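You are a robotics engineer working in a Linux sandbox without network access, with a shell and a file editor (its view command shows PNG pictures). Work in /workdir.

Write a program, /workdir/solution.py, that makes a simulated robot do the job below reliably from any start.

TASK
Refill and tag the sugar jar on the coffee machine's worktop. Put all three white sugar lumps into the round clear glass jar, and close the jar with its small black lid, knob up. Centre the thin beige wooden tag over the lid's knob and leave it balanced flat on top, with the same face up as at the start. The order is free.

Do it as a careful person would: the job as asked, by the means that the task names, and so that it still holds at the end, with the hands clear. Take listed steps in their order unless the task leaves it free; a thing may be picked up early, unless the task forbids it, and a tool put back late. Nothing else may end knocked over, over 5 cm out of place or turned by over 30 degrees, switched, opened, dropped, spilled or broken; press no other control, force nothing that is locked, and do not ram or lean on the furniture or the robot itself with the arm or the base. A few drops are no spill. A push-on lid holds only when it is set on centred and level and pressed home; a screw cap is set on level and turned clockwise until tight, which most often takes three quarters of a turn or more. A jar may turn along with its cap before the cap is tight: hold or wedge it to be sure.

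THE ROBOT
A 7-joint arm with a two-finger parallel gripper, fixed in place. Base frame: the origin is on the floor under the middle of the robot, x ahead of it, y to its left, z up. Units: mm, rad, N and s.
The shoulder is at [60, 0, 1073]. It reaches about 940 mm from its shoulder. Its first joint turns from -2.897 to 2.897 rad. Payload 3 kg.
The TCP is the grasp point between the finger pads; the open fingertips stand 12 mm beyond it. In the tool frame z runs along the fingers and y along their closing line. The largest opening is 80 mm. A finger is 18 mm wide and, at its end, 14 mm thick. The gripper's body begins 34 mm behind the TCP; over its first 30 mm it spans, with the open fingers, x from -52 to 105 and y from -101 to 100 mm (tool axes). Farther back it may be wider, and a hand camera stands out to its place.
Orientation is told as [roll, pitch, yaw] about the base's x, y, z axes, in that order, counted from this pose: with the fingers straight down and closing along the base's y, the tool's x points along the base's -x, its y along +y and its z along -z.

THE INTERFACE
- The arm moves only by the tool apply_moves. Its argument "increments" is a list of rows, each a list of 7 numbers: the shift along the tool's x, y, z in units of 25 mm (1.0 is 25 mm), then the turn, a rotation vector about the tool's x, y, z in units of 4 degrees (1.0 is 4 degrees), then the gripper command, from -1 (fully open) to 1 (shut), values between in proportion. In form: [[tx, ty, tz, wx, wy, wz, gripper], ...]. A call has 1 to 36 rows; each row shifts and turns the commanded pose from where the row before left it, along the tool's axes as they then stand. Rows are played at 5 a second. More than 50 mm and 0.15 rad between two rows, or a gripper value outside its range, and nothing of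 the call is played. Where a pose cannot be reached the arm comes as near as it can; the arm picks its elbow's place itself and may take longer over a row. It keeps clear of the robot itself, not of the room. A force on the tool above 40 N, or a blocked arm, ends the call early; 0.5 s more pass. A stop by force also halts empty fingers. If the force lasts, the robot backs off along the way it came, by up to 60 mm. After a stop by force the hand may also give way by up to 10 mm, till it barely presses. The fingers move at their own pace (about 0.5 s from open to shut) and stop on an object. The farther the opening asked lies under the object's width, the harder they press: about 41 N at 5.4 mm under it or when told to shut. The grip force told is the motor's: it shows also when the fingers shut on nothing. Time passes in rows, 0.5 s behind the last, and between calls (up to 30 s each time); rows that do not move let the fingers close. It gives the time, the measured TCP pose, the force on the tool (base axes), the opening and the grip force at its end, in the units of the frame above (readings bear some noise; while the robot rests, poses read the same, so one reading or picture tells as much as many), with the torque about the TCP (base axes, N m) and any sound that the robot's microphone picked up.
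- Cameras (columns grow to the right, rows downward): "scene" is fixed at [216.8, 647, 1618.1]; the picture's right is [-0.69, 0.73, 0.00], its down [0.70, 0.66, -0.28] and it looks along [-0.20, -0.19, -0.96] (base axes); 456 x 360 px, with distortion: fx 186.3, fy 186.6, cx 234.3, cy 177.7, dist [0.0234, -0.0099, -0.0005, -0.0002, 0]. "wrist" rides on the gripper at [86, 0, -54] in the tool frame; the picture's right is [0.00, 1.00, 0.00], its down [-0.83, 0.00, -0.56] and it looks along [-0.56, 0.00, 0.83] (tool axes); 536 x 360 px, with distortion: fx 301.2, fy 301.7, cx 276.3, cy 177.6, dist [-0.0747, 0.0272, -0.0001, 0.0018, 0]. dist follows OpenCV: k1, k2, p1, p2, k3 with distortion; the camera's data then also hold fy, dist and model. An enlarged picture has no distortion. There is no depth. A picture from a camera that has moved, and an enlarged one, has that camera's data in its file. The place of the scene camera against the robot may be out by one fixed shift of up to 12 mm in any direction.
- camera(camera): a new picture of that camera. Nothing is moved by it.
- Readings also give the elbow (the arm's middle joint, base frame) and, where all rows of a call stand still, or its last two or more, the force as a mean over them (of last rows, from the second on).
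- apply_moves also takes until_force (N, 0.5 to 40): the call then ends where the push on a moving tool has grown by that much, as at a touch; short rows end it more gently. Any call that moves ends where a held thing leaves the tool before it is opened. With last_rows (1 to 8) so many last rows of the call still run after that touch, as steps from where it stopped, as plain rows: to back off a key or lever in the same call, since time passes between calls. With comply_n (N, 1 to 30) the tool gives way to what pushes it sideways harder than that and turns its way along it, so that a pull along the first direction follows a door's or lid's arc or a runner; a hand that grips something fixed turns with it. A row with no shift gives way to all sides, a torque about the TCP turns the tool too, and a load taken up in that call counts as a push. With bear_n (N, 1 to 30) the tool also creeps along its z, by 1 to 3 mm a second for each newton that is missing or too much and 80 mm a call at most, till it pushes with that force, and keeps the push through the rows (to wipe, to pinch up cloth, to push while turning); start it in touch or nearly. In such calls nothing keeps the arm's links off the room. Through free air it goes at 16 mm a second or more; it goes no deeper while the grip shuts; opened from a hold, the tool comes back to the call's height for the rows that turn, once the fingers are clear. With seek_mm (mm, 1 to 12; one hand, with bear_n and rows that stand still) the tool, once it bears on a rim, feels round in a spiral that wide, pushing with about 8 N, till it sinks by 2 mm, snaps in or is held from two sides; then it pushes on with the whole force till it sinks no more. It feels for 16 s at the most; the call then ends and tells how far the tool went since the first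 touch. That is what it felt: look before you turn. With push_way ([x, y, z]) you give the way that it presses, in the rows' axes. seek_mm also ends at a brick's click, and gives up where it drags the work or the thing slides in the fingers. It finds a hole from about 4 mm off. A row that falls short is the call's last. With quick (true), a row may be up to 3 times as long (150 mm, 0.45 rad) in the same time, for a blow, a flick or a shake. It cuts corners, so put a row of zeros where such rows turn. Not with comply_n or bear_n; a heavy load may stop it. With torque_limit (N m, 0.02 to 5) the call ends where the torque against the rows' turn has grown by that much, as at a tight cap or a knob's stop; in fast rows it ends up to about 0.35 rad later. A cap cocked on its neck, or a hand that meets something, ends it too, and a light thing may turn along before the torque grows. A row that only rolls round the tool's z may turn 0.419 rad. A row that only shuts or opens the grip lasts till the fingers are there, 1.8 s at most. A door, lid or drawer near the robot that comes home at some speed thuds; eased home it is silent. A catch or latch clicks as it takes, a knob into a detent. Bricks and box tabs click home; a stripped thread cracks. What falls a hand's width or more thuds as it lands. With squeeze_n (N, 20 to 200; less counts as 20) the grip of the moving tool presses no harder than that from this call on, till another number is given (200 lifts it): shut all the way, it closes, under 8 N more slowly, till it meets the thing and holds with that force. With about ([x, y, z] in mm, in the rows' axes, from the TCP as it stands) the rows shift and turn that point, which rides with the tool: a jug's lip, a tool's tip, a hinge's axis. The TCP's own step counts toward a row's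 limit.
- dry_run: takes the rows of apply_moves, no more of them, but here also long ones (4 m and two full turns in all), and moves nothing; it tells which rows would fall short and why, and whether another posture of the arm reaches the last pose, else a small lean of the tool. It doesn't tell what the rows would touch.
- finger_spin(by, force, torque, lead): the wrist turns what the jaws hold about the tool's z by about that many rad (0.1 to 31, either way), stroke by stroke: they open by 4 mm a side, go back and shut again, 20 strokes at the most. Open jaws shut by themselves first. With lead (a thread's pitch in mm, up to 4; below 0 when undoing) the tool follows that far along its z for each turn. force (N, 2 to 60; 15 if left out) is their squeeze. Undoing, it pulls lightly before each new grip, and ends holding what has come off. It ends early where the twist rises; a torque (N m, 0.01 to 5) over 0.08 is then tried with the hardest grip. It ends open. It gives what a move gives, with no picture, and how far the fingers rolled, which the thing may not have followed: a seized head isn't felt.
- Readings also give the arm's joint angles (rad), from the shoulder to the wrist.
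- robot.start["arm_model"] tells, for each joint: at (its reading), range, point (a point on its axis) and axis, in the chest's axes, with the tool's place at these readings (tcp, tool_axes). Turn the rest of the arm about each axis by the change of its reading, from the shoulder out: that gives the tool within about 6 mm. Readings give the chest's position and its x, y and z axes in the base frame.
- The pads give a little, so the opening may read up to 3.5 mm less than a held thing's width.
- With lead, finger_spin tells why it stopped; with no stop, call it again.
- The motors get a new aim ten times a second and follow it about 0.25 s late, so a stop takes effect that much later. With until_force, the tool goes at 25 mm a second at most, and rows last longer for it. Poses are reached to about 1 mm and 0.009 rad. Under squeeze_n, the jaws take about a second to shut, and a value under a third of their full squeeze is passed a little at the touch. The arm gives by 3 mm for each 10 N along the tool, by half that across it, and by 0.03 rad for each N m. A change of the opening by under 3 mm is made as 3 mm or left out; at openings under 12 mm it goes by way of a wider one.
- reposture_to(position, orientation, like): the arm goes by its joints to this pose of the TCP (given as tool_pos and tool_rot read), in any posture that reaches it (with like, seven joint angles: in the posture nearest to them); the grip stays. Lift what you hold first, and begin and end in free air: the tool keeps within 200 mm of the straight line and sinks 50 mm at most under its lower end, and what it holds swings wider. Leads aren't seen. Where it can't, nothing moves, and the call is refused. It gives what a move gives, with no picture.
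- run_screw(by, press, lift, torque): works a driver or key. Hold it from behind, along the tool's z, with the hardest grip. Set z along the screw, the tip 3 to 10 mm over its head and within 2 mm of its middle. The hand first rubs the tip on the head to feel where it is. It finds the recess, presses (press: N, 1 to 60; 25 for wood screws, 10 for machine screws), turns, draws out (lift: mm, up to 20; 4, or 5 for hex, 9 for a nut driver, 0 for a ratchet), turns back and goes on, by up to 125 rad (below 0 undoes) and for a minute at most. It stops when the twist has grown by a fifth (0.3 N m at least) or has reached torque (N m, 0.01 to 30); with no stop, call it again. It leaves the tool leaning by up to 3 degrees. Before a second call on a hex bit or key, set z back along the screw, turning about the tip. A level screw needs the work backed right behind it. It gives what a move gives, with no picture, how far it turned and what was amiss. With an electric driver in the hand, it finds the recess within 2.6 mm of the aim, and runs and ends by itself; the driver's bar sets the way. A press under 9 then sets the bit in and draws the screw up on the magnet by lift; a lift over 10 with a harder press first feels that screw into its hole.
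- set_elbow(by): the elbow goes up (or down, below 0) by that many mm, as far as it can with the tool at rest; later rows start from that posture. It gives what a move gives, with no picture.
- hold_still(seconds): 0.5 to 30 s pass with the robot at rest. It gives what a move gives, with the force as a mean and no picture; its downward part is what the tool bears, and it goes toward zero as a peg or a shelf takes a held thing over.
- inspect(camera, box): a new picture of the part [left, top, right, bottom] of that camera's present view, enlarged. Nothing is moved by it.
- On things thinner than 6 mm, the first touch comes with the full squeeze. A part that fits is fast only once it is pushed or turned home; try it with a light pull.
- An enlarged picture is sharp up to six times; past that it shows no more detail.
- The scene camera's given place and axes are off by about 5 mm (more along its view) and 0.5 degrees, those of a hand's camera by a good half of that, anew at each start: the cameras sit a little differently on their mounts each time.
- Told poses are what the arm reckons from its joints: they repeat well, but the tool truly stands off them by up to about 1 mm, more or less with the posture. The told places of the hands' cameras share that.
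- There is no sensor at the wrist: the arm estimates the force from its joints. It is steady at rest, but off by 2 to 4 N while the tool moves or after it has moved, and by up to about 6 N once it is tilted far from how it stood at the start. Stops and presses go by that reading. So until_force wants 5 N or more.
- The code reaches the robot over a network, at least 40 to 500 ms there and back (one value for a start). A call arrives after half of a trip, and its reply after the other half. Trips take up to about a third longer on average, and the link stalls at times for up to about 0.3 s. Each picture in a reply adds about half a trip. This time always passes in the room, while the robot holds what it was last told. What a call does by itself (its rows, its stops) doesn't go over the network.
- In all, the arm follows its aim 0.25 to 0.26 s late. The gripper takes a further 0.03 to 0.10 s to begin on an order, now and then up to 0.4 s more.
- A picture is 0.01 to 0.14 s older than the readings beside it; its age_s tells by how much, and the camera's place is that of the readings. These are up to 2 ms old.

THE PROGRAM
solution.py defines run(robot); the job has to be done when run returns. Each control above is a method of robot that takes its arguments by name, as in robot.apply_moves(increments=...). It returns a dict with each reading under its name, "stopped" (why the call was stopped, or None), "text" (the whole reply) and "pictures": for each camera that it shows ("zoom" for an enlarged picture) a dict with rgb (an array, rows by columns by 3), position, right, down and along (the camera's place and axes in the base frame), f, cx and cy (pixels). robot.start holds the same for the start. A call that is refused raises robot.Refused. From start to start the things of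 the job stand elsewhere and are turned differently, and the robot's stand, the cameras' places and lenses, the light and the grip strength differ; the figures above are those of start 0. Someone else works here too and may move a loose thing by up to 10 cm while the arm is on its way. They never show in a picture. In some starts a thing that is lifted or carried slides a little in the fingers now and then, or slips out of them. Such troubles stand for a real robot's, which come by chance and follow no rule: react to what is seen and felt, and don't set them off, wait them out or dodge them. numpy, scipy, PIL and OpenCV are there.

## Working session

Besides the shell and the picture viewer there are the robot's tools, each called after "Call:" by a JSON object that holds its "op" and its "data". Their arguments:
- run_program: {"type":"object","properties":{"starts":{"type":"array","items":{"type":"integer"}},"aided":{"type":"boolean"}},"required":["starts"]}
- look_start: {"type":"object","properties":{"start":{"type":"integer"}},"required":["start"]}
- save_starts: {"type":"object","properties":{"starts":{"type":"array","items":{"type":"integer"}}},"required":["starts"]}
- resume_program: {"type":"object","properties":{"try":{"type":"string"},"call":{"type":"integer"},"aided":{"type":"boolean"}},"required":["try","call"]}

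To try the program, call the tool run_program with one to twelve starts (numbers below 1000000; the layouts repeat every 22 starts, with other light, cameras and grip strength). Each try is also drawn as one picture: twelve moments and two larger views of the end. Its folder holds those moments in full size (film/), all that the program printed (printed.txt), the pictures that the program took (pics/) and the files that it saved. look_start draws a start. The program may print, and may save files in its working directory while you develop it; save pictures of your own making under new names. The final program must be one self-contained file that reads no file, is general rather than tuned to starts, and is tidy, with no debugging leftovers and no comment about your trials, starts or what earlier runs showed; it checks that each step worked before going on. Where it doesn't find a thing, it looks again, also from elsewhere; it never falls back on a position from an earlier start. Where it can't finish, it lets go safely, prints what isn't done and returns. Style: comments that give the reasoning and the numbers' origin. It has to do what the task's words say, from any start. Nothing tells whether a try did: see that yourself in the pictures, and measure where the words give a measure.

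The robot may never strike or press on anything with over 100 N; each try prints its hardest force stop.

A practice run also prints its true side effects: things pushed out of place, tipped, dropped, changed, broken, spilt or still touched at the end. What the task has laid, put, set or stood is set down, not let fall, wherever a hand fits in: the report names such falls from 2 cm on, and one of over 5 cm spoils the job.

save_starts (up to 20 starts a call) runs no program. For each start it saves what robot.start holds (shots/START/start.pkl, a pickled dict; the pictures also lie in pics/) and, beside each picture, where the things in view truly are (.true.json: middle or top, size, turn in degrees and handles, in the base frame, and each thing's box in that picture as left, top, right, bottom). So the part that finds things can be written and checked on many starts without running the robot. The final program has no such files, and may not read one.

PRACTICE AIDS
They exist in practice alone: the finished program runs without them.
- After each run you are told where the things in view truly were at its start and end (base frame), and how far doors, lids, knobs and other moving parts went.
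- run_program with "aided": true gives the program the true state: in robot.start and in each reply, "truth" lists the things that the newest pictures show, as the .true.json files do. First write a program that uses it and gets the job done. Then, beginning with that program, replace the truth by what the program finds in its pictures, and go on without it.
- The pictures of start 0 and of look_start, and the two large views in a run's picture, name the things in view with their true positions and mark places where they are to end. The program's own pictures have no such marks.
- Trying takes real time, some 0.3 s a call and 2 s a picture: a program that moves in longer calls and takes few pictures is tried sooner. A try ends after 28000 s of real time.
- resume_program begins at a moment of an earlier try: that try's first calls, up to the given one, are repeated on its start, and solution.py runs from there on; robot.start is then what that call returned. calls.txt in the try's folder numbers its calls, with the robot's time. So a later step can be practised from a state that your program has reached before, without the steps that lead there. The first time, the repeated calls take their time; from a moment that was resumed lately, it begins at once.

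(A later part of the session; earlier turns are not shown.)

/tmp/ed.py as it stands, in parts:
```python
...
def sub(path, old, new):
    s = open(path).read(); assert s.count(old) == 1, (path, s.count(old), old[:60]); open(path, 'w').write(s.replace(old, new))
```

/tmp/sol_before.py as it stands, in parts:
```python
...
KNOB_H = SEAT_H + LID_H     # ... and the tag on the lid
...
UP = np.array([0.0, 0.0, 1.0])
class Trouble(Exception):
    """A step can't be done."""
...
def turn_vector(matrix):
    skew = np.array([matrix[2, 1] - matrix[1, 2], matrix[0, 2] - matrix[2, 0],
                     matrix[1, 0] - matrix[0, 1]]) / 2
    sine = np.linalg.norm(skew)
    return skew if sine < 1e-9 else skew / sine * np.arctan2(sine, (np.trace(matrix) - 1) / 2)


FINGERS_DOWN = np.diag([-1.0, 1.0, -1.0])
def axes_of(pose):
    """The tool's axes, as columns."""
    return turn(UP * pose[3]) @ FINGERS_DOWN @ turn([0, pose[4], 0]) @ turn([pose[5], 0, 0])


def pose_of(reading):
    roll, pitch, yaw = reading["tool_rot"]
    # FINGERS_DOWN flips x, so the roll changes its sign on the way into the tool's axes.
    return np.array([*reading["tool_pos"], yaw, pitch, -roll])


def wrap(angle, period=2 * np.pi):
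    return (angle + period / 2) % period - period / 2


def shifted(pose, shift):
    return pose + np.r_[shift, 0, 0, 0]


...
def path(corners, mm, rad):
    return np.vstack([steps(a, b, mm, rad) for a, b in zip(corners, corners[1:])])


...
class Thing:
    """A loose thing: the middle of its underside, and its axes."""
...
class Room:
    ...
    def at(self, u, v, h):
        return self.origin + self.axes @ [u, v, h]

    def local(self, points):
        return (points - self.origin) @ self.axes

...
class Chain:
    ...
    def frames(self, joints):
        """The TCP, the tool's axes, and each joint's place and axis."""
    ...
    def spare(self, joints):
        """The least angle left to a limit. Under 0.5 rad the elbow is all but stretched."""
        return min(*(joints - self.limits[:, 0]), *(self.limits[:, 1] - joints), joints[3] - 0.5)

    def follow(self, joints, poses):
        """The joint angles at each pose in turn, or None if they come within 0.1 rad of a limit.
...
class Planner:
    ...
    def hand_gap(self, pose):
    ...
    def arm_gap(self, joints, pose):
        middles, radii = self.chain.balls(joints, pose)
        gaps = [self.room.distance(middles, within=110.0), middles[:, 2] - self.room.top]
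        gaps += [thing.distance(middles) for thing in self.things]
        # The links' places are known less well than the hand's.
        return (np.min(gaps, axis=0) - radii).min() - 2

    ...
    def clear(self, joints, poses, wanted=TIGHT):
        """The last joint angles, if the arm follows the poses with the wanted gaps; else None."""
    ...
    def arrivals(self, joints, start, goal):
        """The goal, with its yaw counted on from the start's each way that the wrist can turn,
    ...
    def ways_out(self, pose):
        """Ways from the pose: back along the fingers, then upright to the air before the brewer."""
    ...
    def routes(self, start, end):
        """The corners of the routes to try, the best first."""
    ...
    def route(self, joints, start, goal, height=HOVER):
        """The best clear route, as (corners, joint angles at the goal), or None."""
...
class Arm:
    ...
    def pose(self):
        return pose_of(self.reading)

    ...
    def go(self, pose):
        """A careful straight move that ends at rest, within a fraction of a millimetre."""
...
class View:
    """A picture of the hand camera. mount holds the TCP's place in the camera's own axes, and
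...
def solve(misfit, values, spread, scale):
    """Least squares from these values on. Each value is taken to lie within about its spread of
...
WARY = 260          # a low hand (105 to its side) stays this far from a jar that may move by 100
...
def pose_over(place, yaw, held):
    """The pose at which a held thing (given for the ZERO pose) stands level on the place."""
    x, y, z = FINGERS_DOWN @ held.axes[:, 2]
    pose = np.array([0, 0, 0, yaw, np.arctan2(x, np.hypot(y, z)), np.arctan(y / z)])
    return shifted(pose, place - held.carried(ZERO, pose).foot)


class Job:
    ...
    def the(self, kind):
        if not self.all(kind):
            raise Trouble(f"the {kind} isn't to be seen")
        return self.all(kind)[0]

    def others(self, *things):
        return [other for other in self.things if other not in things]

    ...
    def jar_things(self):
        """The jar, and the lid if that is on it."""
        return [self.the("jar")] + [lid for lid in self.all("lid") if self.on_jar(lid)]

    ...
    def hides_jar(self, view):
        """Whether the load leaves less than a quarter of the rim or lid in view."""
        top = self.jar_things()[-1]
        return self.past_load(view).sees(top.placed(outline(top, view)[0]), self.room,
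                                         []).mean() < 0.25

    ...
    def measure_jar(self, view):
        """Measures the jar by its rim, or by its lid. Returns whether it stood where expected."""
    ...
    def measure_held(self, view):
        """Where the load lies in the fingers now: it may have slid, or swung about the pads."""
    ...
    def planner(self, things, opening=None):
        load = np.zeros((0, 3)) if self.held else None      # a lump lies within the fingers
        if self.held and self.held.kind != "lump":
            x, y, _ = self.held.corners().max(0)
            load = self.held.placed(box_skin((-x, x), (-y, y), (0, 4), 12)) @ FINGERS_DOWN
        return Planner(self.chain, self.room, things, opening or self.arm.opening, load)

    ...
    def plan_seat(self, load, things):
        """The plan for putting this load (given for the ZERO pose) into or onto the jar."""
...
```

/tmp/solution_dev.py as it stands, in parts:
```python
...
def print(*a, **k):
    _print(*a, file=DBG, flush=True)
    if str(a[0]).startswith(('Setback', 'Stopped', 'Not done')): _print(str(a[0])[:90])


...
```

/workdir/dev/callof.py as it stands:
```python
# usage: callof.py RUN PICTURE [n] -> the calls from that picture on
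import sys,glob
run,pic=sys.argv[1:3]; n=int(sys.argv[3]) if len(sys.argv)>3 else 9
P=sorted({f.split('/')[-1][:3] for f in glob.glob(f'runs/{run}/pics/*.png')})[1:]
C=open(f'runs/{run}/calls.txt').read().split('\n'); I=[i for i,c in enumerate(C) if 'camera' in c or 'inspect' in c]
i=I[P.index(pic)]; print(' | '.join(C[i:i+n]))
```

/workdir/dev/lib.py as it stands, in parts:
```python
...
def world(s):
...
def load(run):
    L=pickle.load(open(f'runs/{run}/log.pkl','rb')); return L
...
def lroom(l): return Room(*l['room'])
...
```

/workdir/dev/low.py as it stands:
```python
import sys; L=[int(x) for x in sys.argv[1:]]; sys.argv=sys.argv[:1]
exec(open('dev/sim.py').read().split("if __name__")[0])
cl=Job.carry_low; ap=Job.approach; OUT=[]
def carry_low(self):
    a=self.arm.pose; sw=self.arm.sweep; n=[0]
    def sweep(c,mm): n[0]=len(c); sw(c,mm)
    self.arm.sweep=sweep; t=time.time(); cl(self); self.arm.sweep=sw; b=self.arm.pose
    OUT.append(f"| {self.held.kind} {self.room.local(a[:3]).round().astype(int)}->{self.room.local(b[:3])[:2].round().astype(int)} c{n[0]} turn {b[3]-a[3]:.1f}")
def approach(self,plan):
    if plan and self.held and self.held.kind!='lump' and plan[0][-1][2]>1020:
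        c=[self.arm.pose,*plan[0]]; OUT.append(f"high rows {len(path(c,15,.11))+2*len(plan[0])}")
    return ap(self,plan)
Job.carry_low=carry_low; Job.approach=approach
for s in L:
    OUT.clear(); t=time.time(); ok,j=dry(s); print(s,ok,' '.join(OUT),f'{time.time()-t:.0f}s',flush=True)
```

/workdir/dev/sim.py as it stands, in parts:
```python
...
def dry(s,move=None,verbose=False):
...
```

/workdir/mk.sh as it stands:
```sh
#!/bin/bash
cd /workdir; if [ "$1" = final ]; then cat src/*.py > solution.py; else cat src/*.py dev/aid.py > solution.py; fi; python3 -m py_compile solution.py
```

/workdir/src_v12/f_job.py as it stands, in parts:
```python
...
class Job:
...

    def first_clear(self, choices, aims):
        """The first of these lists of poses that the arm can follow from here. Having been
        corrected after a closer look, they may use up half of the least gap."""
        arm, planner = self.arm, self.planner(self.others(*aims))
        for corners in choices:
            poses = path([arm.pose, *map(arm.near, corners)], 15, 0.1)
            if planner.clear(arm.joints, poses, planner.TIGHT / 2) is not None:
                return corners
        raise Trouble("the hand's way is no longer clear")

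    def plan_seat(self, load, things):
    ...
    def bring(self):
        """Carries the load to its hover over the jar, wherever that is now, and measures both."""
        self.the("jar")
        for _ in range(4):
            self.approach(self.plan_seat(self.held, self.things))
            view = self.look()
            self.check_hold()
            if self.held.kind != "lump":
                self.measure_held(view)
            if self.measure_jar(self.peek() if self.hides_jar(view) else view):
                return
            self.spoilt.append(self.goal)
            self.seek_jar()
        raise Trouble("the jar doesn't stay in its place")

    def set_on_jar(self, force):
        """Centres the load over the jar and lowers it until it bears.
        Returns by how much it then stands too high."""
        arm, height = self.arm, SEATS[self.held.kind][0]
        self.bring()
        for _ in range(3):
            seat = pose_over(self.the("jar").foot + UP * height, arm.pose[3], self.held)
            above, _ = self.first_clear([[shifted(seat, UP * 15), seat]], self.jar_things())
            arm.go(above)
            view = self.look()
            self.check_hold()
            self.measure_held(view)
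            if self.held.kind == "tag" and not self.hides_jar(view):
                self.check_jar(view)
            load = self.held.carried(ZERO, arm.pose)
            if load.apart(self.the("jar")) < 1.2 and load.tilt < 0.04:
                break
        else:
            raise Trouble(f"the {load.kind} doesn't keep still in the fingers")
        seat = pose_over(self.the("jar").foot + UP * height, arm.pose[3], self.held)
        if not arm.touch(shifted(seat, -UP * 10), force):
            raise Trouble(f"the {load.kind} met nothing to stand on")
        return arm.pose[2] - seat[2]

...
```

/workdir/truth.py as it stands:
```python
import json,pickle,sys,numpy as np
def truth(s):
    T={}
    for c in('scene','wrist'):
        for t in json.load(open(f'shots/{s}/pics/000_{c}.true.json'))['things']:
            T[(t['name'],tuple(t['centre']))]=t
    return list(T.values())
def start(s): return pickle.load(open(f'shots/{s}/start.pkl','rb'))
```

```bash
cd /workdir && ./mk.sh final; tail -32 runs/054_start173/dbg.txt | cut -c1-220; cat dev/lib.py | head -60; cat runs/050_start173/pics/330_wrist.json; python3 dev/callof.py 050_start173 330
```

```text
[179|29|316s] confirm: tag[117.6 -82.    0. ] y38 t0.0 s1.00
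  [188] stop: stopped in row 14: the force on the tool changed by as much as was ask [484.0, 388.3, 927.2] w 62.3 []
  [190] stop: stopped in row 8: the held thing left the tool; the commanded pose is  [454.9, 357.9, 947.1] w 16.9 []
Setback: the arm stopped in row 8: the held thing left the tool; the commanded pose is now the measured one.
[204|32|355s] take_stock: jar[-223.1   28.9   -0. ] y45 t0.0 s0.00; lid[-223.1   28.9   89. ] y45 t0.0 s0.81; coaster[260.6   1.   -0. ] y0 t0.0 s0.88; tag[118.9 -84.9   0. ] y39 t0.0 s0.99
[206|32|369s] approach: [118.9 -84.9  12. ] [128.6   0.    0. ] open 62 q3 -0.04
[208|33|370s] confirm: tag[117.6 -85.6   0. ] y39 t0.0 s1.00
[218|34|387s] confirm: tag[117.7 -85.9   0. ] y39 t0.0 s1.00
  [227] stop: stopped in row 13: the force on the tool changed by as much as was ask [481.5, 386.5, 927.4] w 61.6 []
[229|34|404s] take: tag w 47.2
[230|34|407s] approach: [220.3 -23.4  20.6] [121.2   0.2  -0. ] open 62 q3 -0.10
   match [ 0.5 -0.  -0.8] [ 0.  -0.4  0. ] 0.55
[232|35|408s] measure_held: [ 0.6 -0.  11.8] tilt 0.7 s0.00
[232|35|408s] confirm: coaster[260.2   0.9  -0. ] y0 t0.0 s0.81
[239|35|427s] approach: [208.  -30.7  12. ] [121.1   0.    0. ] open 56 q3 -0.12
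[241|36|428s] confirm: tag[219.6 -23.9   8. ] y31 t0.0 s1.00
[247|37|438s] confirm: tag[219.5 -23.9   8. ] y31 t0.0 s0.98
  [256] stop: stopped in row 12: the force on the tool changed by as much as was ask [584.1, 360.9, 927.2] w 56.2 []
[258|37|454s] take: tag w 47.2
[261|37|469s] approach: [-223.1   42.6  129.4] [ 0.  -0.2  0. ] open 62 q3 -0.13
   match [ 0.8 -0.  -0.7] [-0.   0.4  0. ] 0.52
[263|38|470s] measure_held: [14.6 -0.   3.6] tilt 0.7 s0.00
[263|38|470s] measure_jar: True lid[-223.4   28.7   89. ] y45 t0.0 s1.00
   match [-0.3 -0.   0.1] [ 0.  -0.4 -0. ] 0.53
[267|39|474s] measure_held: [14.3 -0.   3.8] tilt 0.2 s0.00
[267|39|474s] measure_jar: True lid[-223.2   28.7   89. ] y45 t0.0 s1.00
  [268] stop: stopped in row 20: the force on the tool changed by as much as was ask [332.0, 717.6, 1044.5] w 47.2 []
[268|39|479s] set_on_jar: 0.8
[274|40|489s] confirm: tag[-222.6   28.8  125. ] y-90 t0.0 s0.99
[278|41|494s] confirm: tag[-223.    27.7  125. ] y-90 t0.0 s1.00
cpu 41.545171598
END 
import sys,time,pickle,glob; sys.path.insert(0,'dev'); sys.path.insert(0,'.')
from truth import *
exec(''.join(open(f).read() for f in sorted(glob.glob('src/*.py'))))
np.set_printoptions(precision=2,suppress=True,linewidth=200)
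KIND={'sugar lump':'lump','sugar lump jar':'jar','wooden jar tag':'tag','sugar jar lid':'lid'}
def tthings(T):
    T=T['things'] if isinstance(T,dict) else T
    return [Thing(KIND[t['name']],[*t['centre'][:2],t['foot_top_z'][0]],turn(UP*np.radians(t['yaw']))) for t in T if t['name'] in KIND]
def world(s):
    T=[]
    for k in (s%22,s%22+22):
        try:
            for n in tthings(truth(k)):
                if not any(o.kind==n.kind and o.apart(n)<4 for o in T): T.append(n)
        except FileNotFoundError: pass
    lid=[t for t in T if t.kind=='lid'][0]
    room=Room(np.r_[lid.foot[:2],915]+lid.axes@[-260,0,0],lid.yaw)
    return room,T+[Thing('coaster',[*lid.foot[:2],915])]
def load(run):
    L=pickle.load(open(f'runs/{run}/log.pkl','rb')); return L
def mkview(l,mount=None): return View(l['pic'],pose_of(l['rd']),l['rd']['gripper_width'],l['mount'] if mount is None else mount)
def lroom(l): return Room(*l['room'])
def mkview(l,mount=None): return View(l['pic'],pose_of(l['rd']),l['rd']['gripper_width'],mount)
def recal(L):
    S=[l for l in L if 'find_room' in l['tag'] and 'look_round' in l['tag']]
    V=[mkview(l) for l in S]; room=lroom(L[-1]); room.origin[2]=915
    m,room.origin[2]=calibrate(V,room); room,_=find_grille(V,room,90,np.arange(-.03,.03,.003),.5); return m,room,V
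def nearest(l,t):
    c=[x for x in tthings(l['truth']) if x.kind==t.kind]; return min(c,key=lambda x:x.apart(t)) if c else None
{"position": [269.0, 658.4, 1125.9], "right": [-0.7064, 0.7078, -0.0021], "down": [0.5832, 0.5838, 0.5649], "along": [0.4011, 0.3978, -0.8251], "f": 301.2, "cx": 276.3, "cy": 177.6, "fy": 301.7, "dist": [-0.0747, 0.0272, -0.0001, 0.0018, 0], "model": "radial", "age_s": 0.032}288 518.6 s camera | 289 520.1 s hold_still | 290 526.5 s apply_moves | 291 527.6 s hold_still | 292 527.8 s camera | 293 533.4 s apply_moves | 294 534.6 s hold_still | 295 535.4 s apply_moves | 296 536.6 s hold_still
```

View /workdir/runs/050_start173/pics/330_wrist.png

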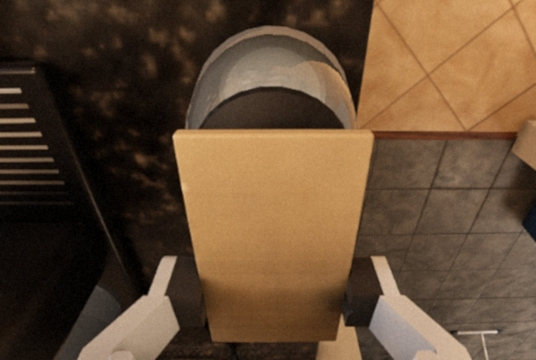

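```bash
cd /workdir && grep -n "def \|^class " src/e_see.py; sed -n '/^def match_held/,/^def [a-z_]*(/p' src/e_see.py; sed -n '/^class View/,/^def [a-z_]*(/p' src/e_see.py
```

```text
3:class View:
7:    def __init__(self, picture, pose, opening, mount=None):
22:    def remount(self, mount):
30:    def cover(self, points):
35:    def past(self, *things):
45:    def project(self, points):
55:    def rays(self, pixels):
61:    def sample(self, image, pixels):
64:    def flatten(self, grid):
69:    def sees(self, points, room, things):
81:def level_grid(frame, u, v, h, mm=1.0):
87:def pattern_axes(half, mm, yaw):
93:def ripple(view, grid, fine, coarse):
102:def peak(scores):
113:def find_grille(views, frame, half, yaws, mm):
137:def solve(misfit, values, spread, scale):
150:def speckle_pairs(views, room, reach):
175:def find_tcp(view, room):
190:def calibrate(views, room):
198:    def remount(values):
202:    def on_top(view, rays, top):
206:    def misfit(values):
223:def outline(thing, view):
247:def in_picture(thing, points, ways, view):
255:def beige(rgb):
260:def find_edges(thing, view, reach, room, others):
301:def fit(thing, views, room, others, spread=STANDING, axes=np.eye(3)):
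308:    def changed(change):
311:    def misses(change):
316:    def misfit(change):
340:def lid_scores(view, grid, mm):
352:    def total(values, pattern):
356:    def steepness(slope):
369:def find_lid(views, room, level, near=None):
387:def held_lid_marks(lid, view):
389:    def toward_camera(points):
405:def held_tag_marks(tag, view):
411:def match_held(thing, view):
443:def contrast_pattern(kind, yaw, mm):
459:def propose(kind, view, room, level, count):
480:def in_glare(lump, view):
486:def fit_lump(lump, views, room, others):
502:def find(kind, views, room, others, level=0.0, spread=STANDING):
518:def find_tag(views, room, others, coasters):
520:    def near_coaster(tags, mm):
def match_held(thing, view):
    """The thing in the fingers, from its whole outline tried at all small slides and swings."""
    axes = axes_of(view.pose)
    points, ways, image = (held_lid_marks if thing.kind == "lid" else held_tag_marks)(thing, view)
    pixels, normals = in_picture(thing, points, ways, view)
    used = view.sample(view.free, pixels[None])[0] > 0
    normals = normals[used]
    x, y, z = ((thing.placed(points[used]) - view.pose[:3]) @ axes).T
    best = np.zeros(3)      # the slide along the tool's x and z, and the swing
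    for blur, step, counts in ((1.5, 1, (12, 8, 9)), (1, 0.3, (7, 7, 7))):
        smooth = cv2.GaussianBlur(image, (0, 0), blur)
        slopes = np.dstack([cv2.Sobel(smooth, -1, 1, 0), cv2.Sobel(smooth, -1, 0, 1)]) * blur / 3.2
        changes = np.array(list(itertools.product(*(range(-n, n + 1) for n in counts))))
        changes = best + changes * [0.8, 0.8, 0.025] * step
        along, down, swing = changes.T[..., None]
        moved = np.stack([np.cos(swing) * x + np.sin(swing) * z + along, y + 0 * swing,
                          np.cos(swing) * z - np.sin(swing) * x + down], -1)
        across = view.sample(slopes, view.project(moved @ axes.T + view.pose[:3])) * normals
        scores = np.sqrt(np.abs(across.sum(-1))).mean(1)
        best = changes[scores.argmax()]
    swing = axes[:, 1] * best[2]
    arm = thing.foot - view.pose[:3]
    found = thing.changed(turn(swing) @ arm - arm + axes @ [best[0], 0, best[1]], swing)
    found.score = scores.max()
    return found


# For each kind: the height above its foot at which it is looked for, and the turns to try.
SEARCH = {"lump": (8, [0]), "tag": (4, np.arange(0, np.pi, 0.175)), "jar": (RIM_H, [0]),
          "coaster": (COASTER_H, [0])}


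def contrast_pattern(kind, yaw, mm):
class View:
    """A picture of the hand camera. mount holds the TCP's place in the camera's own axes, and
    the turn by which those are off from the told ones; without it the told camera counts."""

    def __init__(self, picture, pose, opening, mount=None):
        self.picture, self.pose, self.opening = picture, pose, opening
        self.rgb = picture["rgb"].astype(np.float32)
        self.grey = self.rgb.mean(2)
        self.focus = np.array([picture["f"], picture.get("fy", picture["f"])])
        self.centre = np.array([picture["cx"], picture["cy"]])
        self.dist = np.array(picture.get("dist", np.zeros(5)), float)
        self.remount(mount)
        # Where the picture shows more than the fingers; 5 px are left for the mount's error.
        self.free = np.zeros(self.grey.shape, np.uint8)
        self.free[3:-3, 3:-3] = 1
        for finger in np.split(fingers(opening), 2):
            for part in (finger[finger[:, 2] > -10], finger[finger[:, 2] < -5]):
                self.cover(part @ axes_of(pose).T + pose[:3])

    def remount(self, mount):
        told = np.column_stack([self.picture[axis] for axis in ("right", "down", "along")])
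        left, _, right = np.linalg.svd(told)
        self.place, self.axes = np.array(self.picture["position"]), left @ right
        if mount is not None:
            self.axes = self.axes @ turn(mount[3:])
            self.place = self.pose[:3] - self.axes @ mount[:3]

    def cover(self, points):
        hull = cv2.convexHull(self.project(points).round().astype(np.int32))
        cv2.fillConvexPoly(self.free, hull, 0)
        cv2.polylines(self.free, [hull], True, 0, 9)

    def past(self, *things):
        """The same view, less what the things hide."""
        view = copy.copy(self)
        view.free = self.free.copy()
        for thing in things:
            points = thing.placed(thing.corners())
            if ((points - self.place) @ self.axes[:, 2]).min() > 5:
                view.cover(points)
        return view

    def project(self, points):
        local = (points - self.place) @ self.axes
        x, y = np.moveaxis(local[..., :2] / np.maximum(local[..., 2:], 1e-2), -1, 0)
        k1, k2, p1, p2, k3 = self.dist
        r2 = np.minimum(x * x + y * y, 3)
        gain = 1 + r2 * (k1 + r2 * (k2 + r2 * k3))
        bent = [x * gain + 2 * p1 * x * y + p2 * (r2 + 2 * x * x),
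                y * gain + 2 * p2 * x * y + p1 * (r2 + 2 * y * y)]
        return (np.stack(bent, -1) * self.focus + self.centre).clip(-1e4, 1e4)

    def rays(self, pixels):
        """Directions in the camera's own axes."""
        flat = cv2.undistortPoints(((pixels - self.centre) / self.focus)[:, None], np.eye(3),
                                   self.dist)[:, 0]
        return np.column_stack([flat, np.ones(len(flat))])

    def sample(self, image, pixels):
        return cv2.remap(image, np.float32(pixels), None, cv2.INTER_LINEAR)

    def flatten(self, grid):
        """The picture on a grid of places, and where the grid is in view."""
        pixels = self.project(grid)
        return self.sample(self.rgb, pixels), self.sample(self.free, pixels) > 0

    def sees(self, points, room, things):
        """Which of the points lie in the picture, with nothing known before them."""
        seen = self.sample(self.free, self.project(points)[None])[0] > 0
        way = self.place - points
        length = np.linalg.norm(way, axis=1)[:, None, None]
        line = points[:, None] + way[:, None] * np.linspace(0, 1, 30)[1:, None] ** 2
        line += way[:, None] / length * 3
        gaps = [room.distance(line, [Room.TRAY] + Room.BREWER) + 3]
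        gaps += [thing.distance(line) for thing in things]
        return seen & (np.min(gaps, axis=(0, 2)) > 0)


def level_grid(frame, u, v, h, mm=1.0):
```

```bash
cd /workdir && cat > /tmp/r173.py <<'E'
exec(open('dev/lib.py').read())
import json
from PIL import Image
L=load('054_start173'); l=L[38]; room=lroom(l); mount=l['mount']
pic=json.load(open('runs/050_start173/pics/330_wrist.json')); pic['rgb']=np.array(Image.open('runs/050_start173/pics/330_wrist.png').convert('RGB'))
rd={'tool_pos':[331.0,719.0,1072.0],'tool_rot':[-0.004,-0.003,0.784],'gripper_width':47.2,'joint angles':[1.206,0.848,0.01,0.784,-0.012,1.508,0.431]}
class R: pass
r=R(); r.start=pickle.load(open('shots/19/start.pkl','rb')) if not glob.glob('shots/173') else pickle.load(open('shots/173/start.pkl','rb'))
print(glob.glob('shots/173'))
j=Job(r); j.room=room; j.mount=mount; j.arm.reading=rd
j.things=[Thing(k,f,a,s) for k,f,a,s in l['things']]
j.held=Thing(*l['held']); print(j.held.foot@FINGERS_DOWN)
v=View(pic,pose_of(rd),47.2,mount)
j.measure_held(v); print('held',j.held.foot@FINGERS_DOWN,np.degrees(j.held.tilt), j.hides_jar(v), j.measure_jar(v), room.local(j.the('jar').foot))
seat=pose_over(j.the('jar').foot+UP*KNOB_H,j.arm.pose[3],j.held); print(seat, j.arm.pose)
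pl=j.planner(j.others(*j.jar_things()))
poses=path([j.arm.pose,shifted(seat,UP*15),seat],15,.1); tr=j.chain.follow(j.arm.joints,poses)
print([pl.hand_gap(p) for p in poses], tr and [pl.arm_gap(q,p) for q,p in zip(tr,poses)], tr)
print(l['rd']['joint angles'], l['rd']['tool_pos'])
E
python3 /tmp/r173.py
```

```text
[]
[13.73  0.    4.31]
held [14.17  0.    5.45] 3.2084285610541063 False True [-223.47   29.53    0.  ]
[ 332.27  718.88 1044.48    0.78    0.06    0.  ] [ 331.    719.   1072.      0.78   -0.      0.  ]
[np.float64(30.0), np.float64(30.0)] None None
[1.271, 0.84, -0.129, 0.806, 0.096, 1.503, 0.393] [331.0, 717.0, 1071.2]
```

Call:
{"op": "save_starts", "data": {"starts": [173]}}

```text
shots/173: start.pkl, pics/000_scene.true.json, pics/000_wrist.true.json
```

```bash
cd /workdir && cat >> /tmp/r173.py <<'E'
q=j.arm.joints
for p in poses:
    for _ in range(10):
        tcp,now,points,lines=j.chain.frames(q); axes=axes_of(p)
        miss=np.r_[(p[:3]-tcp)/1000,turn_vector(axes@now.T)]
        slope=np.vstack([np.cross(lines,tcp-points).T/1000,lines.T]); q=q+slope.T@np.linalg.solve(slope@slope.T+1e-4*np.eye(6),miss)
    print(q, j.chain.spare(q))
print(j.chain.limits)
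print(j.plan_seat(j.held,j.things))
E
python3 /tmp/r173.py
```

```text
['shots/173']
[13.73  0.    4.31]
held [14.17  0.    5.45] 3.2084285610541063 False True [-223.47   29.53    0.  ]
[ 332.27  718.88 1044.48    0.78    0.06    0.  ] [ 331.    719.   1072.      0.78   -0.      0.  ]
[np.float64(30.0), np.float64(30.0)] None None
[1.271, 0.84, -0.129, 0.806, 0.096, 1.503, 0.393] [331.0, 717.0, 1071.2]
[1.2  1.01 0.02 0.52 0.01 1.66 0.42] 0.02024530149087378
[1.19 0.94 0.02 0.68 0.01 1.57 0.42] 0.184829108256801
[[-2.86  2.86]
 [-1.73  1.73]
 [-2.86  2.86]
 [ 0.1   3.04]
 [-2.86  2.86]
 [-0.58  3.12]
 [-3.65  2.08]]
(array([[ 335.39,  714.21, 1071.48,    0.39,    0.06,    0.  ]]), Way(cost=np.float64(-0.004732449624871411), opening=62, poses=[array([ 335.39,  714.21, 1071.48,    0.39,    0.06,    0.  ]), array([ 335.39,  714.21, 1044.48,    0.39,    0.06,    0.  ])]))
```

```bash
cd /workdir && cat > /tmp/r173b.py <<'E'
exec(open('dev/lib.py').read())
L=load('054_start173'); l=L[38]; room=lroom(l); mount=l['mount']
rd={'tool_pos':[586.1,367.2,957.0],'tool_rot':[0.002,0.004,2.782],'gripper_width':47.2,'joint angles':[0.62,0.4,-0.009,1.826,0.0,0.918,-2.173]}
class R: pass
r=R(); r.start=pickle.load(open('shots/173/start.pkl','rb'))
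j=Job(r); j.room=room; j.mount=mount; j.arm.reading=rd
j.things=[Thing(k,f,a,s) for k,f,a,s in l['things']]
j.held=Thing(*l['held']); self=j
arm,here=j.arm,j.arm.pose
def P(p): return np.r_[room.local(p[:3]),p[3]-room.facing]
print(P(here), room.facing)
plan, planner = self.plan_seat(self.held, self.things), self.planner(self.things)
print([P(c) for c in plan[0]])
hover, (u, _, h) = plan[0][-1], room.local(here[:3])
nearest = room.local(self.the("jar").foot)[0] + WARY
for v in (-95, -115):
    front = np.r_[room.at(u, v, h), here[3:]]
    stop = np.r_[room.at(nearest, v, h), hover[3], here[4:]]
    for corners in ([stop], [front, stop], [np.r_[front[:3], stop[3:]], stop]):
        poses=path([here, *corners], 20, 0.15)
        joints = planner.clear(arm.joints, poses, planner.ROOMY)
        tr=j.chain.follow(arm.joints,poses)
        print(v,len(corners),joints is not None, np.array([planner.hand_gap(p) for p in poses]).round(), tr and np.array([planner.arm_gap(q,p) for q,p in zip(tr,poses)]).min(), joints is not None and bool(planner.route(joints, stop, hover)))
E
python3 /tmp/r173b.py
```

```text
[204.72 -25.13  42.16   2.  ] 0.7852036732051033
[array([204.25, -25.12, 148.  ,   2.  ]), array([ 204.25, -100.  ,  148.  ,    2.  ]), array([ 204.25, -100.  ,  148.  ,    0.  ]), array([-223.07,  -70.  ,  156.37,    0.  ]), array([-223.07,   42.58,  156.37,    0.  ])]
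-95 1 True [29. 30. 30. 30. 30. 30. 30. 30. 30. 30. 30. 30. 30. 30.] 23.639279774856234 True
-95 2 True [27. 29. 30. 30. 30. 30. 30. 30. 30. 30. 30. 30. 30. 30. 30. 30. 30. 30.] 28.0 True
-95 2 True [26. 26. 26. 26. 26. 26. 26. 26. 26. 26. 27. 30. 30. 30. 30. 30. 30. 30. 30. 30. 30. 30. 30.] 28.0 True
-115 1 True [29. 30. 30. 30. 30. 30. 30. 30. 30. 30. 30. 30. 30. 30.] 28.0 True
-115 2 True [27. 29. 30. 30. 30. 30. 30. 30. 30. 30. 30. 30. 30. 30. 30. 30. 30. 30. 30.] 28.0 True
-115 2 True [26. 26. 26. 26. 26. 26. 26. 26. 27. 30. 30. 30. 30. 30. 30. 30. 30. 30. 30. 30. 30. 30. 30.] 28.0 True
```

```bash
cd /workdir && sed -i 's/^arm,here=j.arm,j.arm.pose/arm,here=j.arm,j.arm.pose; j.spoilt=[np.array([331.0,719.0,1045.0,0.784,0,0])]/' /tmp/r173b.py && python3 /tmp/r173b.py
```

```text
[204.72 -25.13  42.16   2.  ] 0.7852036732051033
[array([204.25, -25.12, 148.  ,   2.  ]), array([ 204.25, -130.  ,  148.  ,    2.  ]), array([-213.38, -130.  ,  156.37,   -0.79]), array([-213.38,   38.56,  156.37,   -0.79])]
-95 1 True [27. 30. 30. 30. 30. 30. 30. 30. 30. 30. 30. 30. 30. 30. 30. 30. 30. 26. 22.] 23.884489716161127 False
-95 2 True [27. 29. 30. 30. 30. 30. 30. 30. 30. 30. 30. 30. 30. 30. 30. 30. 30. 30. 30. 30. 30. 28. 22.] 28.0 False
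-95 2 True [26. 26. 26. 26. 26. 26. 26. 26. 26. 26. 26. 26. 28. 30. 30. 30. 30. 30. 30. 30. 30. 25. 22. 22. 22. 22. 22. 22.] 28.0 False
-115 1 True [27. 30. 30. 30. 30. 30. 30. 30. 30. 30. 30. 30. 30. 30. 30. 30. 30. 30. 30.] 28.0 False
-115 2 True [27. 29. 30. 30. 30. 30. 30. 30. 30. 30. 30. 30. 30. 30. 30. 30. 30. 30. 30. 30. 30. 30. 30. 30.] 28.0 False
-115 2 True [26. 26. 26. 26. 26. 26. 26. 26. 26. 26. 27. 30. 30. 30. 30. 30. 30. 30. 30. 30. 30. 30. 30. 30. 30. 30. 30. 30.] 28.0 False
```

```bash
cd /workdir && cat >> /tmp/r173b.py <<'E'
stop = np.r_[room.at(nearest, -115, h), hover[3], here[4:]]
joints = planner.clear(arm.joints, path([here, stop], 20, 0.15), planner.ROOMY)
for end,arr in planner.arrivals(joints,stop,hover):
    print('arr',P(end),arr, planner.hand_gap(end), planner.arm_gap(arr,end), planner.hand_gap(stop))
    for c in planner.routes(stop,end)[:400]:
        if len(c)<=5 and abs(room.local(c[-2][:3])[1]+130)<1 and abs(room.local(c[1][:3])[2]-148)<1:
            poses=path(c,20,.15); tr=j.chain.follow(joints,poses)
            print([P(x)[:3].round().tolist() for x in c], np.array([planner.hand_gap(p) for p in poses]).round(), tr and np.array([planner.arm_gap(q,p) for q,p in zip(tr,poses)]).round())
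E
python3 /tmp/r173b.py | tail -12 | cut -c1-600
```

```text
-95 2 True [27. 29. 30. 30. 30. 30. 30. 30. 30. 30. 30. 30. 30. 30. 30. 30. 30. 30. 30. 30. 30. 28. 22.] 28.0 False
-95 2 True [26. 26. 26. 26. 26. 26. 26. 26. 26. 26. 26. 26. 28. 30. 30. 30. 30. 30. 30. 30. 30. 25. 22. 22. 22. 22. 22. 22.] 28.0 False
-115 1 True [27. 30. 30. 30. 30. 30. 30. 30. 30. 30. 30. 30. 30. 30. 30. 30. 30. 30. 30.] 28.0 False
-115 2 True [27. 29. 30. 30. 30. 30. 30. 30. 30. 30. 30. 30. 30. 30. 30. 30. 30. 30. 30. 30. 30. 30. 30. 30.] 28.0 False
-115 2 True [26. 26. 26. 26. 26. 26. 26. 26. 26. 26. 27. 30. 30. 30. 30. 30. 30. 30. 30. 30. 30. 30. 30. 30. 30. 30. 30. 30.] 28.0 False
arr [-213.38   38.56  156.37   -0.79] [ 1.26  0.77 -0.11  0.92  0.07  1.45  1.17] 28.51301229377335 28.0 30.0
[[37.0, -115.0, 42.0], [37.0, -115.0, 148.0], [37.0, -130.0, 148.0], [-213.0, 39.0, 156.0]] [30. 30. 30. 29. 20. 14. 29. 19.  8. 11. 10. 13. 16. 14.  4.  4.  7. 20. 30. 27. 23. 23. 29.] [28. 28. 28. 28. 28. 28. 28. 28. 28. 28. 28. 19.  9.  3.  4. 11. 23. 28. 28. 28. 28. 28. 28.]
[[37.0, -115.0, 42.0], [37.0, -115.0, 148.0], [37.0, -130.0, 148.0], [37.0, -130.0, 148.0], [-213.0, 39.0, 156.0]] [30. 30. 30. 29. 20. 14. 29. 29. 19.  8. 11. 10. 13. 16. 14.  4.  4.  7. 20. 30. 27. 23. 23. 29.] [28. 28. 28. 28. 28. 28. 28. 28. 28. 28. 28. 28. 19.  9.  3.  4. 11. 23. 28. 28. 28. 28. 28. 28.]
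[[37.0, -115.0, 42.0], [37.0, -115.0, 148.0], [-213.0, -130.0, 156.0], [-213.0, 39.0, 156.0]] [30. 30. 30. 29. 20. 14. 15. 17. 28. 30. 30. 30. 30. 30. 30. 30. 30. 30. 30. 30. 30. 30. 30. 30. 25. 23. 23. 29.] [28. 28. 28. 28. 28. 28. 28. 28. 28. 28. 28. 28. 28. 28. 28. 28. 28. 28. 28. 28. 28. 28. 28. 28. 28. 28. 28. 28.]
[[37.0, -115.0, 42.0], [37.0, -115.0, 148.0], [37.0, -115.0, 148.0], [-213.0, -130.0, 156.0], [-213.0, 39.0, 156.0]] [30. 30. 30. 29. 20. 14. 14. 16. 17. 28. 30. 30. 30. 30. 30. 30. 30. 30. 30. 30. 30. 30. 30. 30. 30. 25. 23. 23. 29.] [28. 28. 28. 28. 28. 28. 28. 28. 28. 28. 28. 28. 28. 28. 28. 28. 28. 28. 28. 28. 28. 28. 28. 28. 28. 28. 28. 28. 28.]
[[37.0, -115.0, 42.0], [37.0, -115.0, 148.0], [37.0, -130.0, 148.0], [-213.0, -130.0, 156.0], [-213.0, 39.0, 156.0]] [30. 30. 30. 29. 20. 14. 29. 29. 30. 30. 30. 30. 30. 30. 30. 30. 30. 30. 30. 30. 30. 30. 30. 30. 30. 25. 23. 23. 29.] [28. 28. 28. 28. 28. 28. 28. 28. 28. 28. 28. 28. 28. 28. 28. 28. 28. 28. 28. 28. 28. 28. 28. 28. 28. 28. 28. 28. 28.]
[[37.0, -115.0, 42.0], [37.0, -115.0, 148.0], [37.0, -180.0, 148.0], [-213.0, -130.0, 156.0], [-213.0, 39.0, 156.0]] [30. 30. 30. 29. 20. 14. 30. 30. 30. 30. 30. 30. 30. 30. 30. 30. 30. 30. 30. 30. 30. 30. 30. 30. 30. 30. 30. 30. 25. 23. 23. 29.] [28. 28. 28. 28. 28. 28. 28. 28. 28. 28. 28. 28. 28. 28. 28. 28. 28. 28. 28. 28. 28. 28. 28. 28. 28. 28. 28. 28. 28. 28. 28. 28.]
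```

```bash
cd /workdir && cat /tmp/ed.py; python3 - <<'E'
exec(open('/tmp/ed.py').read())
sub('src/f_job.py','''        nearest = room.local(self.the("jar").foot)[0] + WARY
        for v in (-95, -115):
            front = np.r_[room.at(u, v, h), here[3:]]
            stop = np.r_[room.at(nearest, v, h), hover[3], here[4:]]
''','''        nearest = room.local(self.the("jar").foot)[0] + WARY
        # Square to the brewer, the hand needs the least room to rise before it.
        square = hover[3] - wrap(hover[3] - room.facing, np.pi)
        for v, yaw in itertools.product((-95, -115, -130), (hover[3], square)):
            front = np.r_[room.at(u, v, h), here[3:]]
            stop = np.r_[room.at(nearest, v, h), yaw, here[4:]]
''')
sub('src/f_job.py','''    def first_clear(self, choices, aims):
        """The first of these lists of poses that the arm can follow from here. Having been
        corrected after a closer look, they may use up half of the least gap."""
        arm, planner = self.arm, self.planner(self.others(*aims))
        for corners in choices:
            poses = path([arm.pose, *map(arm.near, corners)], 15, 0.1)
            if planner.clear(arm.joints, poses, planner.TIGHT / 2) is not None:
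                return corners
        raise Trouble("the hand's way is no longer clear")
''','''    def is_clear(self, corners, aims):
        """Whether the arm can follow these poses from here. Having been corrected after a closer
        look, they may use up half of the least gap."""
        arm, planner = self.arm, self.planner(self.others(*aims))
        poses = path([arm.pose, *map(arm.near, corners)], 15, 0.1)
        return planner.clear(arm.joints, poses, planner.TIGHT / 2) is not None

    def first_clear(self, choices, aims):
        for corners in choices:
            if self.is_clear(corners, aims):
                return corners
        raise Trouble("the hand's way is no longer clear")
''')
sub('src/f_job.py','''        for _ in range(3):
            seat = pose_over(self.the("jar").foot + UP * height, arm.pose[3], self.held)
            above, _ = self.first_clear([[shifted(seat, UP * 15), seat]], self.jar_things())
            arm.go(above)
''','''        for _ in range(4):
            seat = pose_over(self.the("jar").foot + UP * height, arm.pose[3], self.held)
            above = shifted(seat, UP * 15)
            if not self.is_clear([above, seat], self.jar_things()):
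                # The lean that levels a swung load may need the hand turned another way.
                self.bring()
                continue
            arm.go(above)
''')
sub('src/f_job.py','''            raise Trouble(f"the {load.kind} doesn't keep still in the fingers")
''','''            raise Trouble(f"the {self.held.kind} doesn't come level over the jar's middle")
''')
E
awk 'length>100' src/*.py; ./mk.sh final; (time python3 dev/low.py $(seq 0 21)) 2>&1 | cut -c1-200
```

```text
import re
def sub(path, old, new):
    s = open(path).read(); assert s.count(old) == 1, (path, s.count(old), old[:60]); open(path, 'w').write(s.replace(old, new))
0 True | lid [260   0  70]->[ 31 -95] c2 turn 0.0 high rows 36 | tag [212 -37  42]->[ 31 -95] c1 turn -2.2 high rows 39 5s
1 True | lid [260   0  70]->[ 80 -95] c1 turn 0.0 high rows 28 | tag [205 -26  42]->[ 80 -95] c1 turn -2.0 high rows 30 4s
2 True | lid [260   0  70]->[ 59 -95] c2 turn 0.0 high rows 28 | tag [224 -49  42]->[ 59 -95] c1 turn -2.5 high rows 30 3s
3 True | lid [260   0  70]->[147 -95] c1 turn 0.0 high rows 28 | tag [241 -58  42]->[147 -95] c1 turn 3.5 high rows 30 2s
4 True | lid [260   0  70]->[ 79 -95] c1 turn 0.0 high rows 28 | tag [249 -60  42]->[ 79 -95] c1 turn 3.3 high rows 30 3s
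5 True | lid [260   0  70]->[ 64 -95] c1 turn 0.0 high rows 28 | tag [201 -15  42]->[ 64 -95] c2 turn -1.8 high rows 30 2s
6 5 L[-36,0] >[-68,0] L[5,0] >[-68,0] push[-73,-9] PUSH [-173.  100.] PUSH [-173.  100.] L/[90,17] >[0,0] push[-73,0] PUSH [-235.   81.] PUSH [-235.   81.] lid/[150,0] >[-68,0] RE tag/[-66,0] >[128,0]
6 False | lid [260 -70  60]->[ 87 -95] c2 turn 3.7 high rows 42 | tag [212 -37  42]->[212 -37] c0 turn 0.0 63s
7 True | lid [260   0  70]->[ 69 -95] c1 turn 0.0 high rows 28 | tag [244 -59  42]->[ 69 -95] c1 turn 3.4 high rows 30 3s
8 True | lid [260   0  70]->[105 -95] c1 turn 0.0 high rows 39 | tag [213 -30  43]->[105 -95] c1 turn -2.1 high rows 39 6s
9 True | lid [260  -6  71]->[ 14 -95] c1 turn 0.0 high rows 36 | tag [233 -61  43]->[  14 -115] c1 turn 0.4 high rows 38 7s
10 True | lid [260   0  70]->[ 84 -95] c1 turn 0.0 high rows 28 | tag [240 -57  42]->[ 84 -95] c1 turn 3.5 high rows 30 3s
11 True high rows 28 high rows 27 3s
12 True | lid [260   0  70]->[ 51 -95] c2 turn 0.0 high rows 28 | tag [200  -9  42]->[ 51 -95] c1 turn -1.7 high rows 30 4s
13 True | lid [260   0  70]->[107 -95] c1 turn 0.0 high rows 28 | tag [226 -51  42]->[107 -95] c1 turn 3.7 high rows 35 4s
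14 True | lid [260   0  70]->[ 17 -95] c2 turn 0.0 high rows 28 | tag [210 -35  42]->[ 17 -95] c1 turn -2.2 high rows 30 2s
15 True | lid [260   0  70]->[ 83 -95] c1 turn 0.0 high rows 36 | tag [218 -44  42]->[ 83 -95] c1 turn 3.9 high rows 37 6s
16 True | lid [260   0  70]->[ 26 -95] c2 turn 0.0 high rows 32 | tag [238 -57  42]->[ 26 -95] c1 turn 3.5 high rows 35 4s
17 True | lid [260   0  70]->[ 27 -95] c2 turn 0.0 high rows 28 | tag [201 -14  42]->[ 27 -95] c2 turn -1.8 high rows 30 3s
18 True | lid [260   0  70]->[ 67 -95] c1 turn 0.0 high rows 28 | tag [205 -26  42]->[ 67 -95] c1 turn -2.0 high rows 30 3s
19 True | lid [260   0  70]->[ 37 -95] c2 turn 0.0 high rows 37 | tag [207 -31  42]->[ 37 -95] c1 turn -2.1 high rows 40 3s
20 True | lid [260   0  70]->[ 82 -95] c1 turn 0.0 high rows 28 | tag [237 -56  42]->[ 82 -95] c1 turn 3.5 high rows 30 2s
21 True | lid [260   0  70]->[ 79 -95] c2 turn -0.4 high rows 38 | tag [200 -10  42]->[ 79 -95] c1 turn -1.3 high rows 43 6s

real	2m20.784s
user	2m20.737s
sys	0m0.069s
```

```bash
cd /workdir && python3 dev/sim.py 6; cp -r src /tmp/src_new; cp src_v12/*.py src/; python3 dev/sim.py 6; cp /tmp/src_new/*.py src/; diff -rq src src_v12; ls runs | grep -E "start(6|28|50|72|94|116|138|160)$"
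```

```text
6 5 L[-36,0] >[-68,0] L[5,0] >[-68,0] push[-73,-9] PUSH [-173.  100.] PUSH [-173.  100.] L/[90,17] >[0,0] push[-73,0] PUSH [-235.   81.] PUSH [-235.   81.] lid/[150,0] >[-68,0] RE tag/[-66,0] >[128,0] deep[128,0] FAIL the hand finds no room 59s
6 5 L[-36,0] >[-68,0] L[5,0] >[-68,0] push[-73,-9] PUSH [-173.  100.] PUSH [-173.  100.] L/[90,17] >[0,0] push[-73,0] PUSH [-235.   81.] PUSH [-235.   81.] lid/[150,0] >[-68,0] tag/[-66,0] >[145,0] deep[145,0] >[-68,0] end h 365 25s
Files src/f_job.py and src_v12/f_job.py differ
012_start6
013_start6
014_start28
014_start6
018_start50
018_start72
027_start94
030_start94
031_start94
033_start116
036_start138
049_start160
```

```bash
cd /workdir && cat > /tmp/d6.py <<'E'
import sys; sys.argv=sys.argv[:1]
exec(open('dev/sim.py').read().split("if __name__")[0])
ok,j=dry(6,verbose=True); self=j; room=j.room; arm=j.arm
def P(p): return np.r_[room.local(p[:3]),p[3]-room.facing,p[4:]]
print(P(arm.pose),arm.joints, j.held.foot, room.local(j.the('jar').foot))
planner=j.planner(j.things); close=j.planner(j.others(*j.jar_things()))
place=j.the('jar').foot+UP*KNOB_H
for yaw in room.facing+np.arange(-8,8)*np.pi/8:
    p=pose_over(place,yaw,j.held); hv=shifted(p,UP*27)
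    g=close.hand_gap(p)
    if g<3: continue
    print(round(np.degrees(yaw-room.facing)),'hand',round(g,1),round(planner.hand_gap(hv),1),[(round(e[3]-arm.pose[3],2),a.round(2).tolist(),round(close.arm_gap(a,p),1)) for e,a in close.arrivals(arm.joints,arm.pose,p)],bool(planner.route(arm.joints,arm.pose,hv)))
pickle.dump((arm.reading,j.held,j.things),open('/tmp/s6.pkl','wb'))
E
python3 /tmp/d6.py | cut -c1-330
```

```text
6 5 L[-36,0] >[-68,0] L[5,0] >[-68,0] push[-73,-9] PUSH [-173.  100.] PUSH [-173.  100.] L/[90,17] >[0,0] push[-73,0] PUSH [-235.   81.] PUSH [-235.   81.] lid/[150,0] >[-68,0] RE tag/[-66,0] >[128,0] deep[128,0] FAIL the hand finds no room 59s
[211.73 -37.3   42.     2.23   0.     0.  ] [-0.17  0.75  0.38  1.3  -0.28  1.14 -2.78] [-14.   0.  -4.] [-172.75  100.41    0.  ]
-135 hand 5.3 5.3 [] False
-112 hand 28.7 28.2 [(np.float64(-4.19), [0.74, 0.54, -0.13, 1.38, 0.07, 1.23, 1.79], np.float64(28.0))] False
-90 hand 30.0 28.2 [(np.float64(-3.8), [0.7, 0.56, -0.07, 1.34, 0.04, 1.24, 1.41], np.float64(28.0))] False
-68 hand 23.8 28.1 [(np.float64(-3.41), [0.66, 0.58, -0.01, 1.31, 0.01, 1.25, 1.04], np.float64(28.0))] False
-45 hand 4.6 4.6 [(np.float64(-3.01), [0.62, 0.6, 0.04, 1.28, -0.03, 1.26, 0.67], np.float64(28.0))] False
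0 hand 4.7 4.7 [(np.float64(-2.23), [0.55, 0.61, 0.17, 1.26, -0.1, 1.27, -0.07], np.float64(28.0))] False
22 hand 7.1 7.1 [(np.float64(-1.84), [0.51, 0.61, 0.23, 1.27, -0.14, 1.27, -0.43], np.float64(28.0))] False
45 hand 24.4 24.4 [(np.float64(-1.44), [0.47, 0.6, 0.3, 1.29, -0.17, 1.27, -0.8], np.float64(28.0))] False
68 hand 15.0 15.0 [(np.float64(-1.05), [0.42, 0.59, 0.36, 1.33, -0.21, 1.26, -1.17], np.float64(28.0))] False
90 hand 13.7 13.7 [(np.float64(-0.66), [0.37, 0.58, 0.43, 1.36, -0.24, 1.25, -1.54], np.float64(28.0))] False
112 hand 15.0 15.0 [(np.float64(-0.27), [0.32, 0.58, 0.49, 1.39, -0.28, 1.25, -1.92], np.float64(28.0))] False
135 hand 25.1 25.1 [(np.float64(0.13), [0.26, 0.57, 0.56, 1.41, -0.31, 1.24, -2.3], np.float64(28.0))] False
158 hand 8.0 8.0 [(np.float64(0.52), [0.21, 0.58, 0.62, 1.42, -0.34, 1.24, -2.68], np.float64(28.0))] False
```

```bash
cd /workdir && cat > /tmp/d6b.py <<'E'
exec(open('dev/lib.py').read())
class R: pass
room,T=world(6); r=R(); r.start=start(6); j=Job(r); j.room=room; arm=j.arm
arm.reading,j.held,j.things=pickle.load(open('/tmp/s6.pkl','rb'))
def P(p): return np.r_[room.local(p[:3]),p[3]-room.facing,p[4:]]
pl=j.planner(j.things); here=arm.pose
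print(pl.hand_gap(here),pl.arm_gap(arm.joints,here),j.chain.spare(arm.joints))
for w in pl.ways_out(here):
    if not w: continue
    poses=path([here,*w],20,.15); tr=j.chain.follow(arm.joints,poses)
    print([P(x)[:3].round().tolist() for x in w],np.array([pl.hand_gap(p) for p in poses]).round(), tr and np.array([pl.arm_gap(q,p) for q,p in zip(tr,poses)]).round())
E
python3 /tmp/d6b.py | cut -c1-330
```

```text
26.096567249635633 18.548772259874923 0.8016293364021099
[[212.0, -37.0, 148.0]] [30. 30. 30. 30. 30. 30.] [18. 17. 17. 21. 28. 28.]
[[212.0, -37.0, 148.0], [212.0, -70.0, 148.0]] [30. 30. 30. 30. 30. 30. 30. 30.] [18. 17. 17. 21. 28. 28. 28. 28.]
[[212.0, -37.0, 148.0], [212.0, -100.0, 148.0]] [30. 30. 30. 30. 30. 30. 30. 30. 30. 30.] [18. 17. 17. 21. 28. 28. 28. 28. 28. 28.]
[[212.0, -37.0, 148.0], [212.0, -130.0, 148.0]] [30. 30. 30. 30. 30. 30. 30. 30. 30. 30. 30.] [18. 17. 17. 21. 28. 28. 28. 28. 28. 28. 28.]
[[212.0, -37.0, 148.0], [212.0, -180.0, 148.0]] [30. 30. 30. 30. 30. 30. 30. 30. 30. 30. 30. 30. 30. 30.] [18. 17. 17. 21. 28. 28. 28. 28. 28. 28. 28. 28. 28. 28.]
[[212.0, -37.0, 200.0]] [30. 30. 30. 30. 30. 30. 30. 30.] [18. 17. 18. 24. 28. 28. 28. 28.]
[[212.0, -37.0, 200.0], [212.0, -70.0, 200.0]] [30. 30. 30. 30. 30. 30. 30. 30. 30. 30.] [18. 17. 18. 24. 28. 28. 28. 28. 28. 28.]
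[[212.0, -37.0, 200.0], [212.0, -100.0, 200.0]] [30. 30. 30. 30. 30. 30. 30. 30. 30. 30. 30. 30.] [18. 17. 18. 24. 28. 28. 28. 28. 28. 28. 28. 28.]
[[212.0, -37.0, 200.0], [212.0, -130.0, 200.0]] [30. 30. 30. 30. 30. 30. 30. 30. 30. 30. 30. 30. 30.] [18. 17. 18. 24. 28. 28. 28. 28. 28. 28. 28. 28. 28.]
[[212.0, -37.0, 200.0], [212.0, -180.0, 200.0]] [30. 30. 30. 30. 30. 30. 30. 30. 30. 30. 30. 30. 30. 30. 30. 30.] [18. 17. 18. 24. 28. 28. 28. 28. 28. 28. 28. 28. 28. 28. 28. 28.]
```

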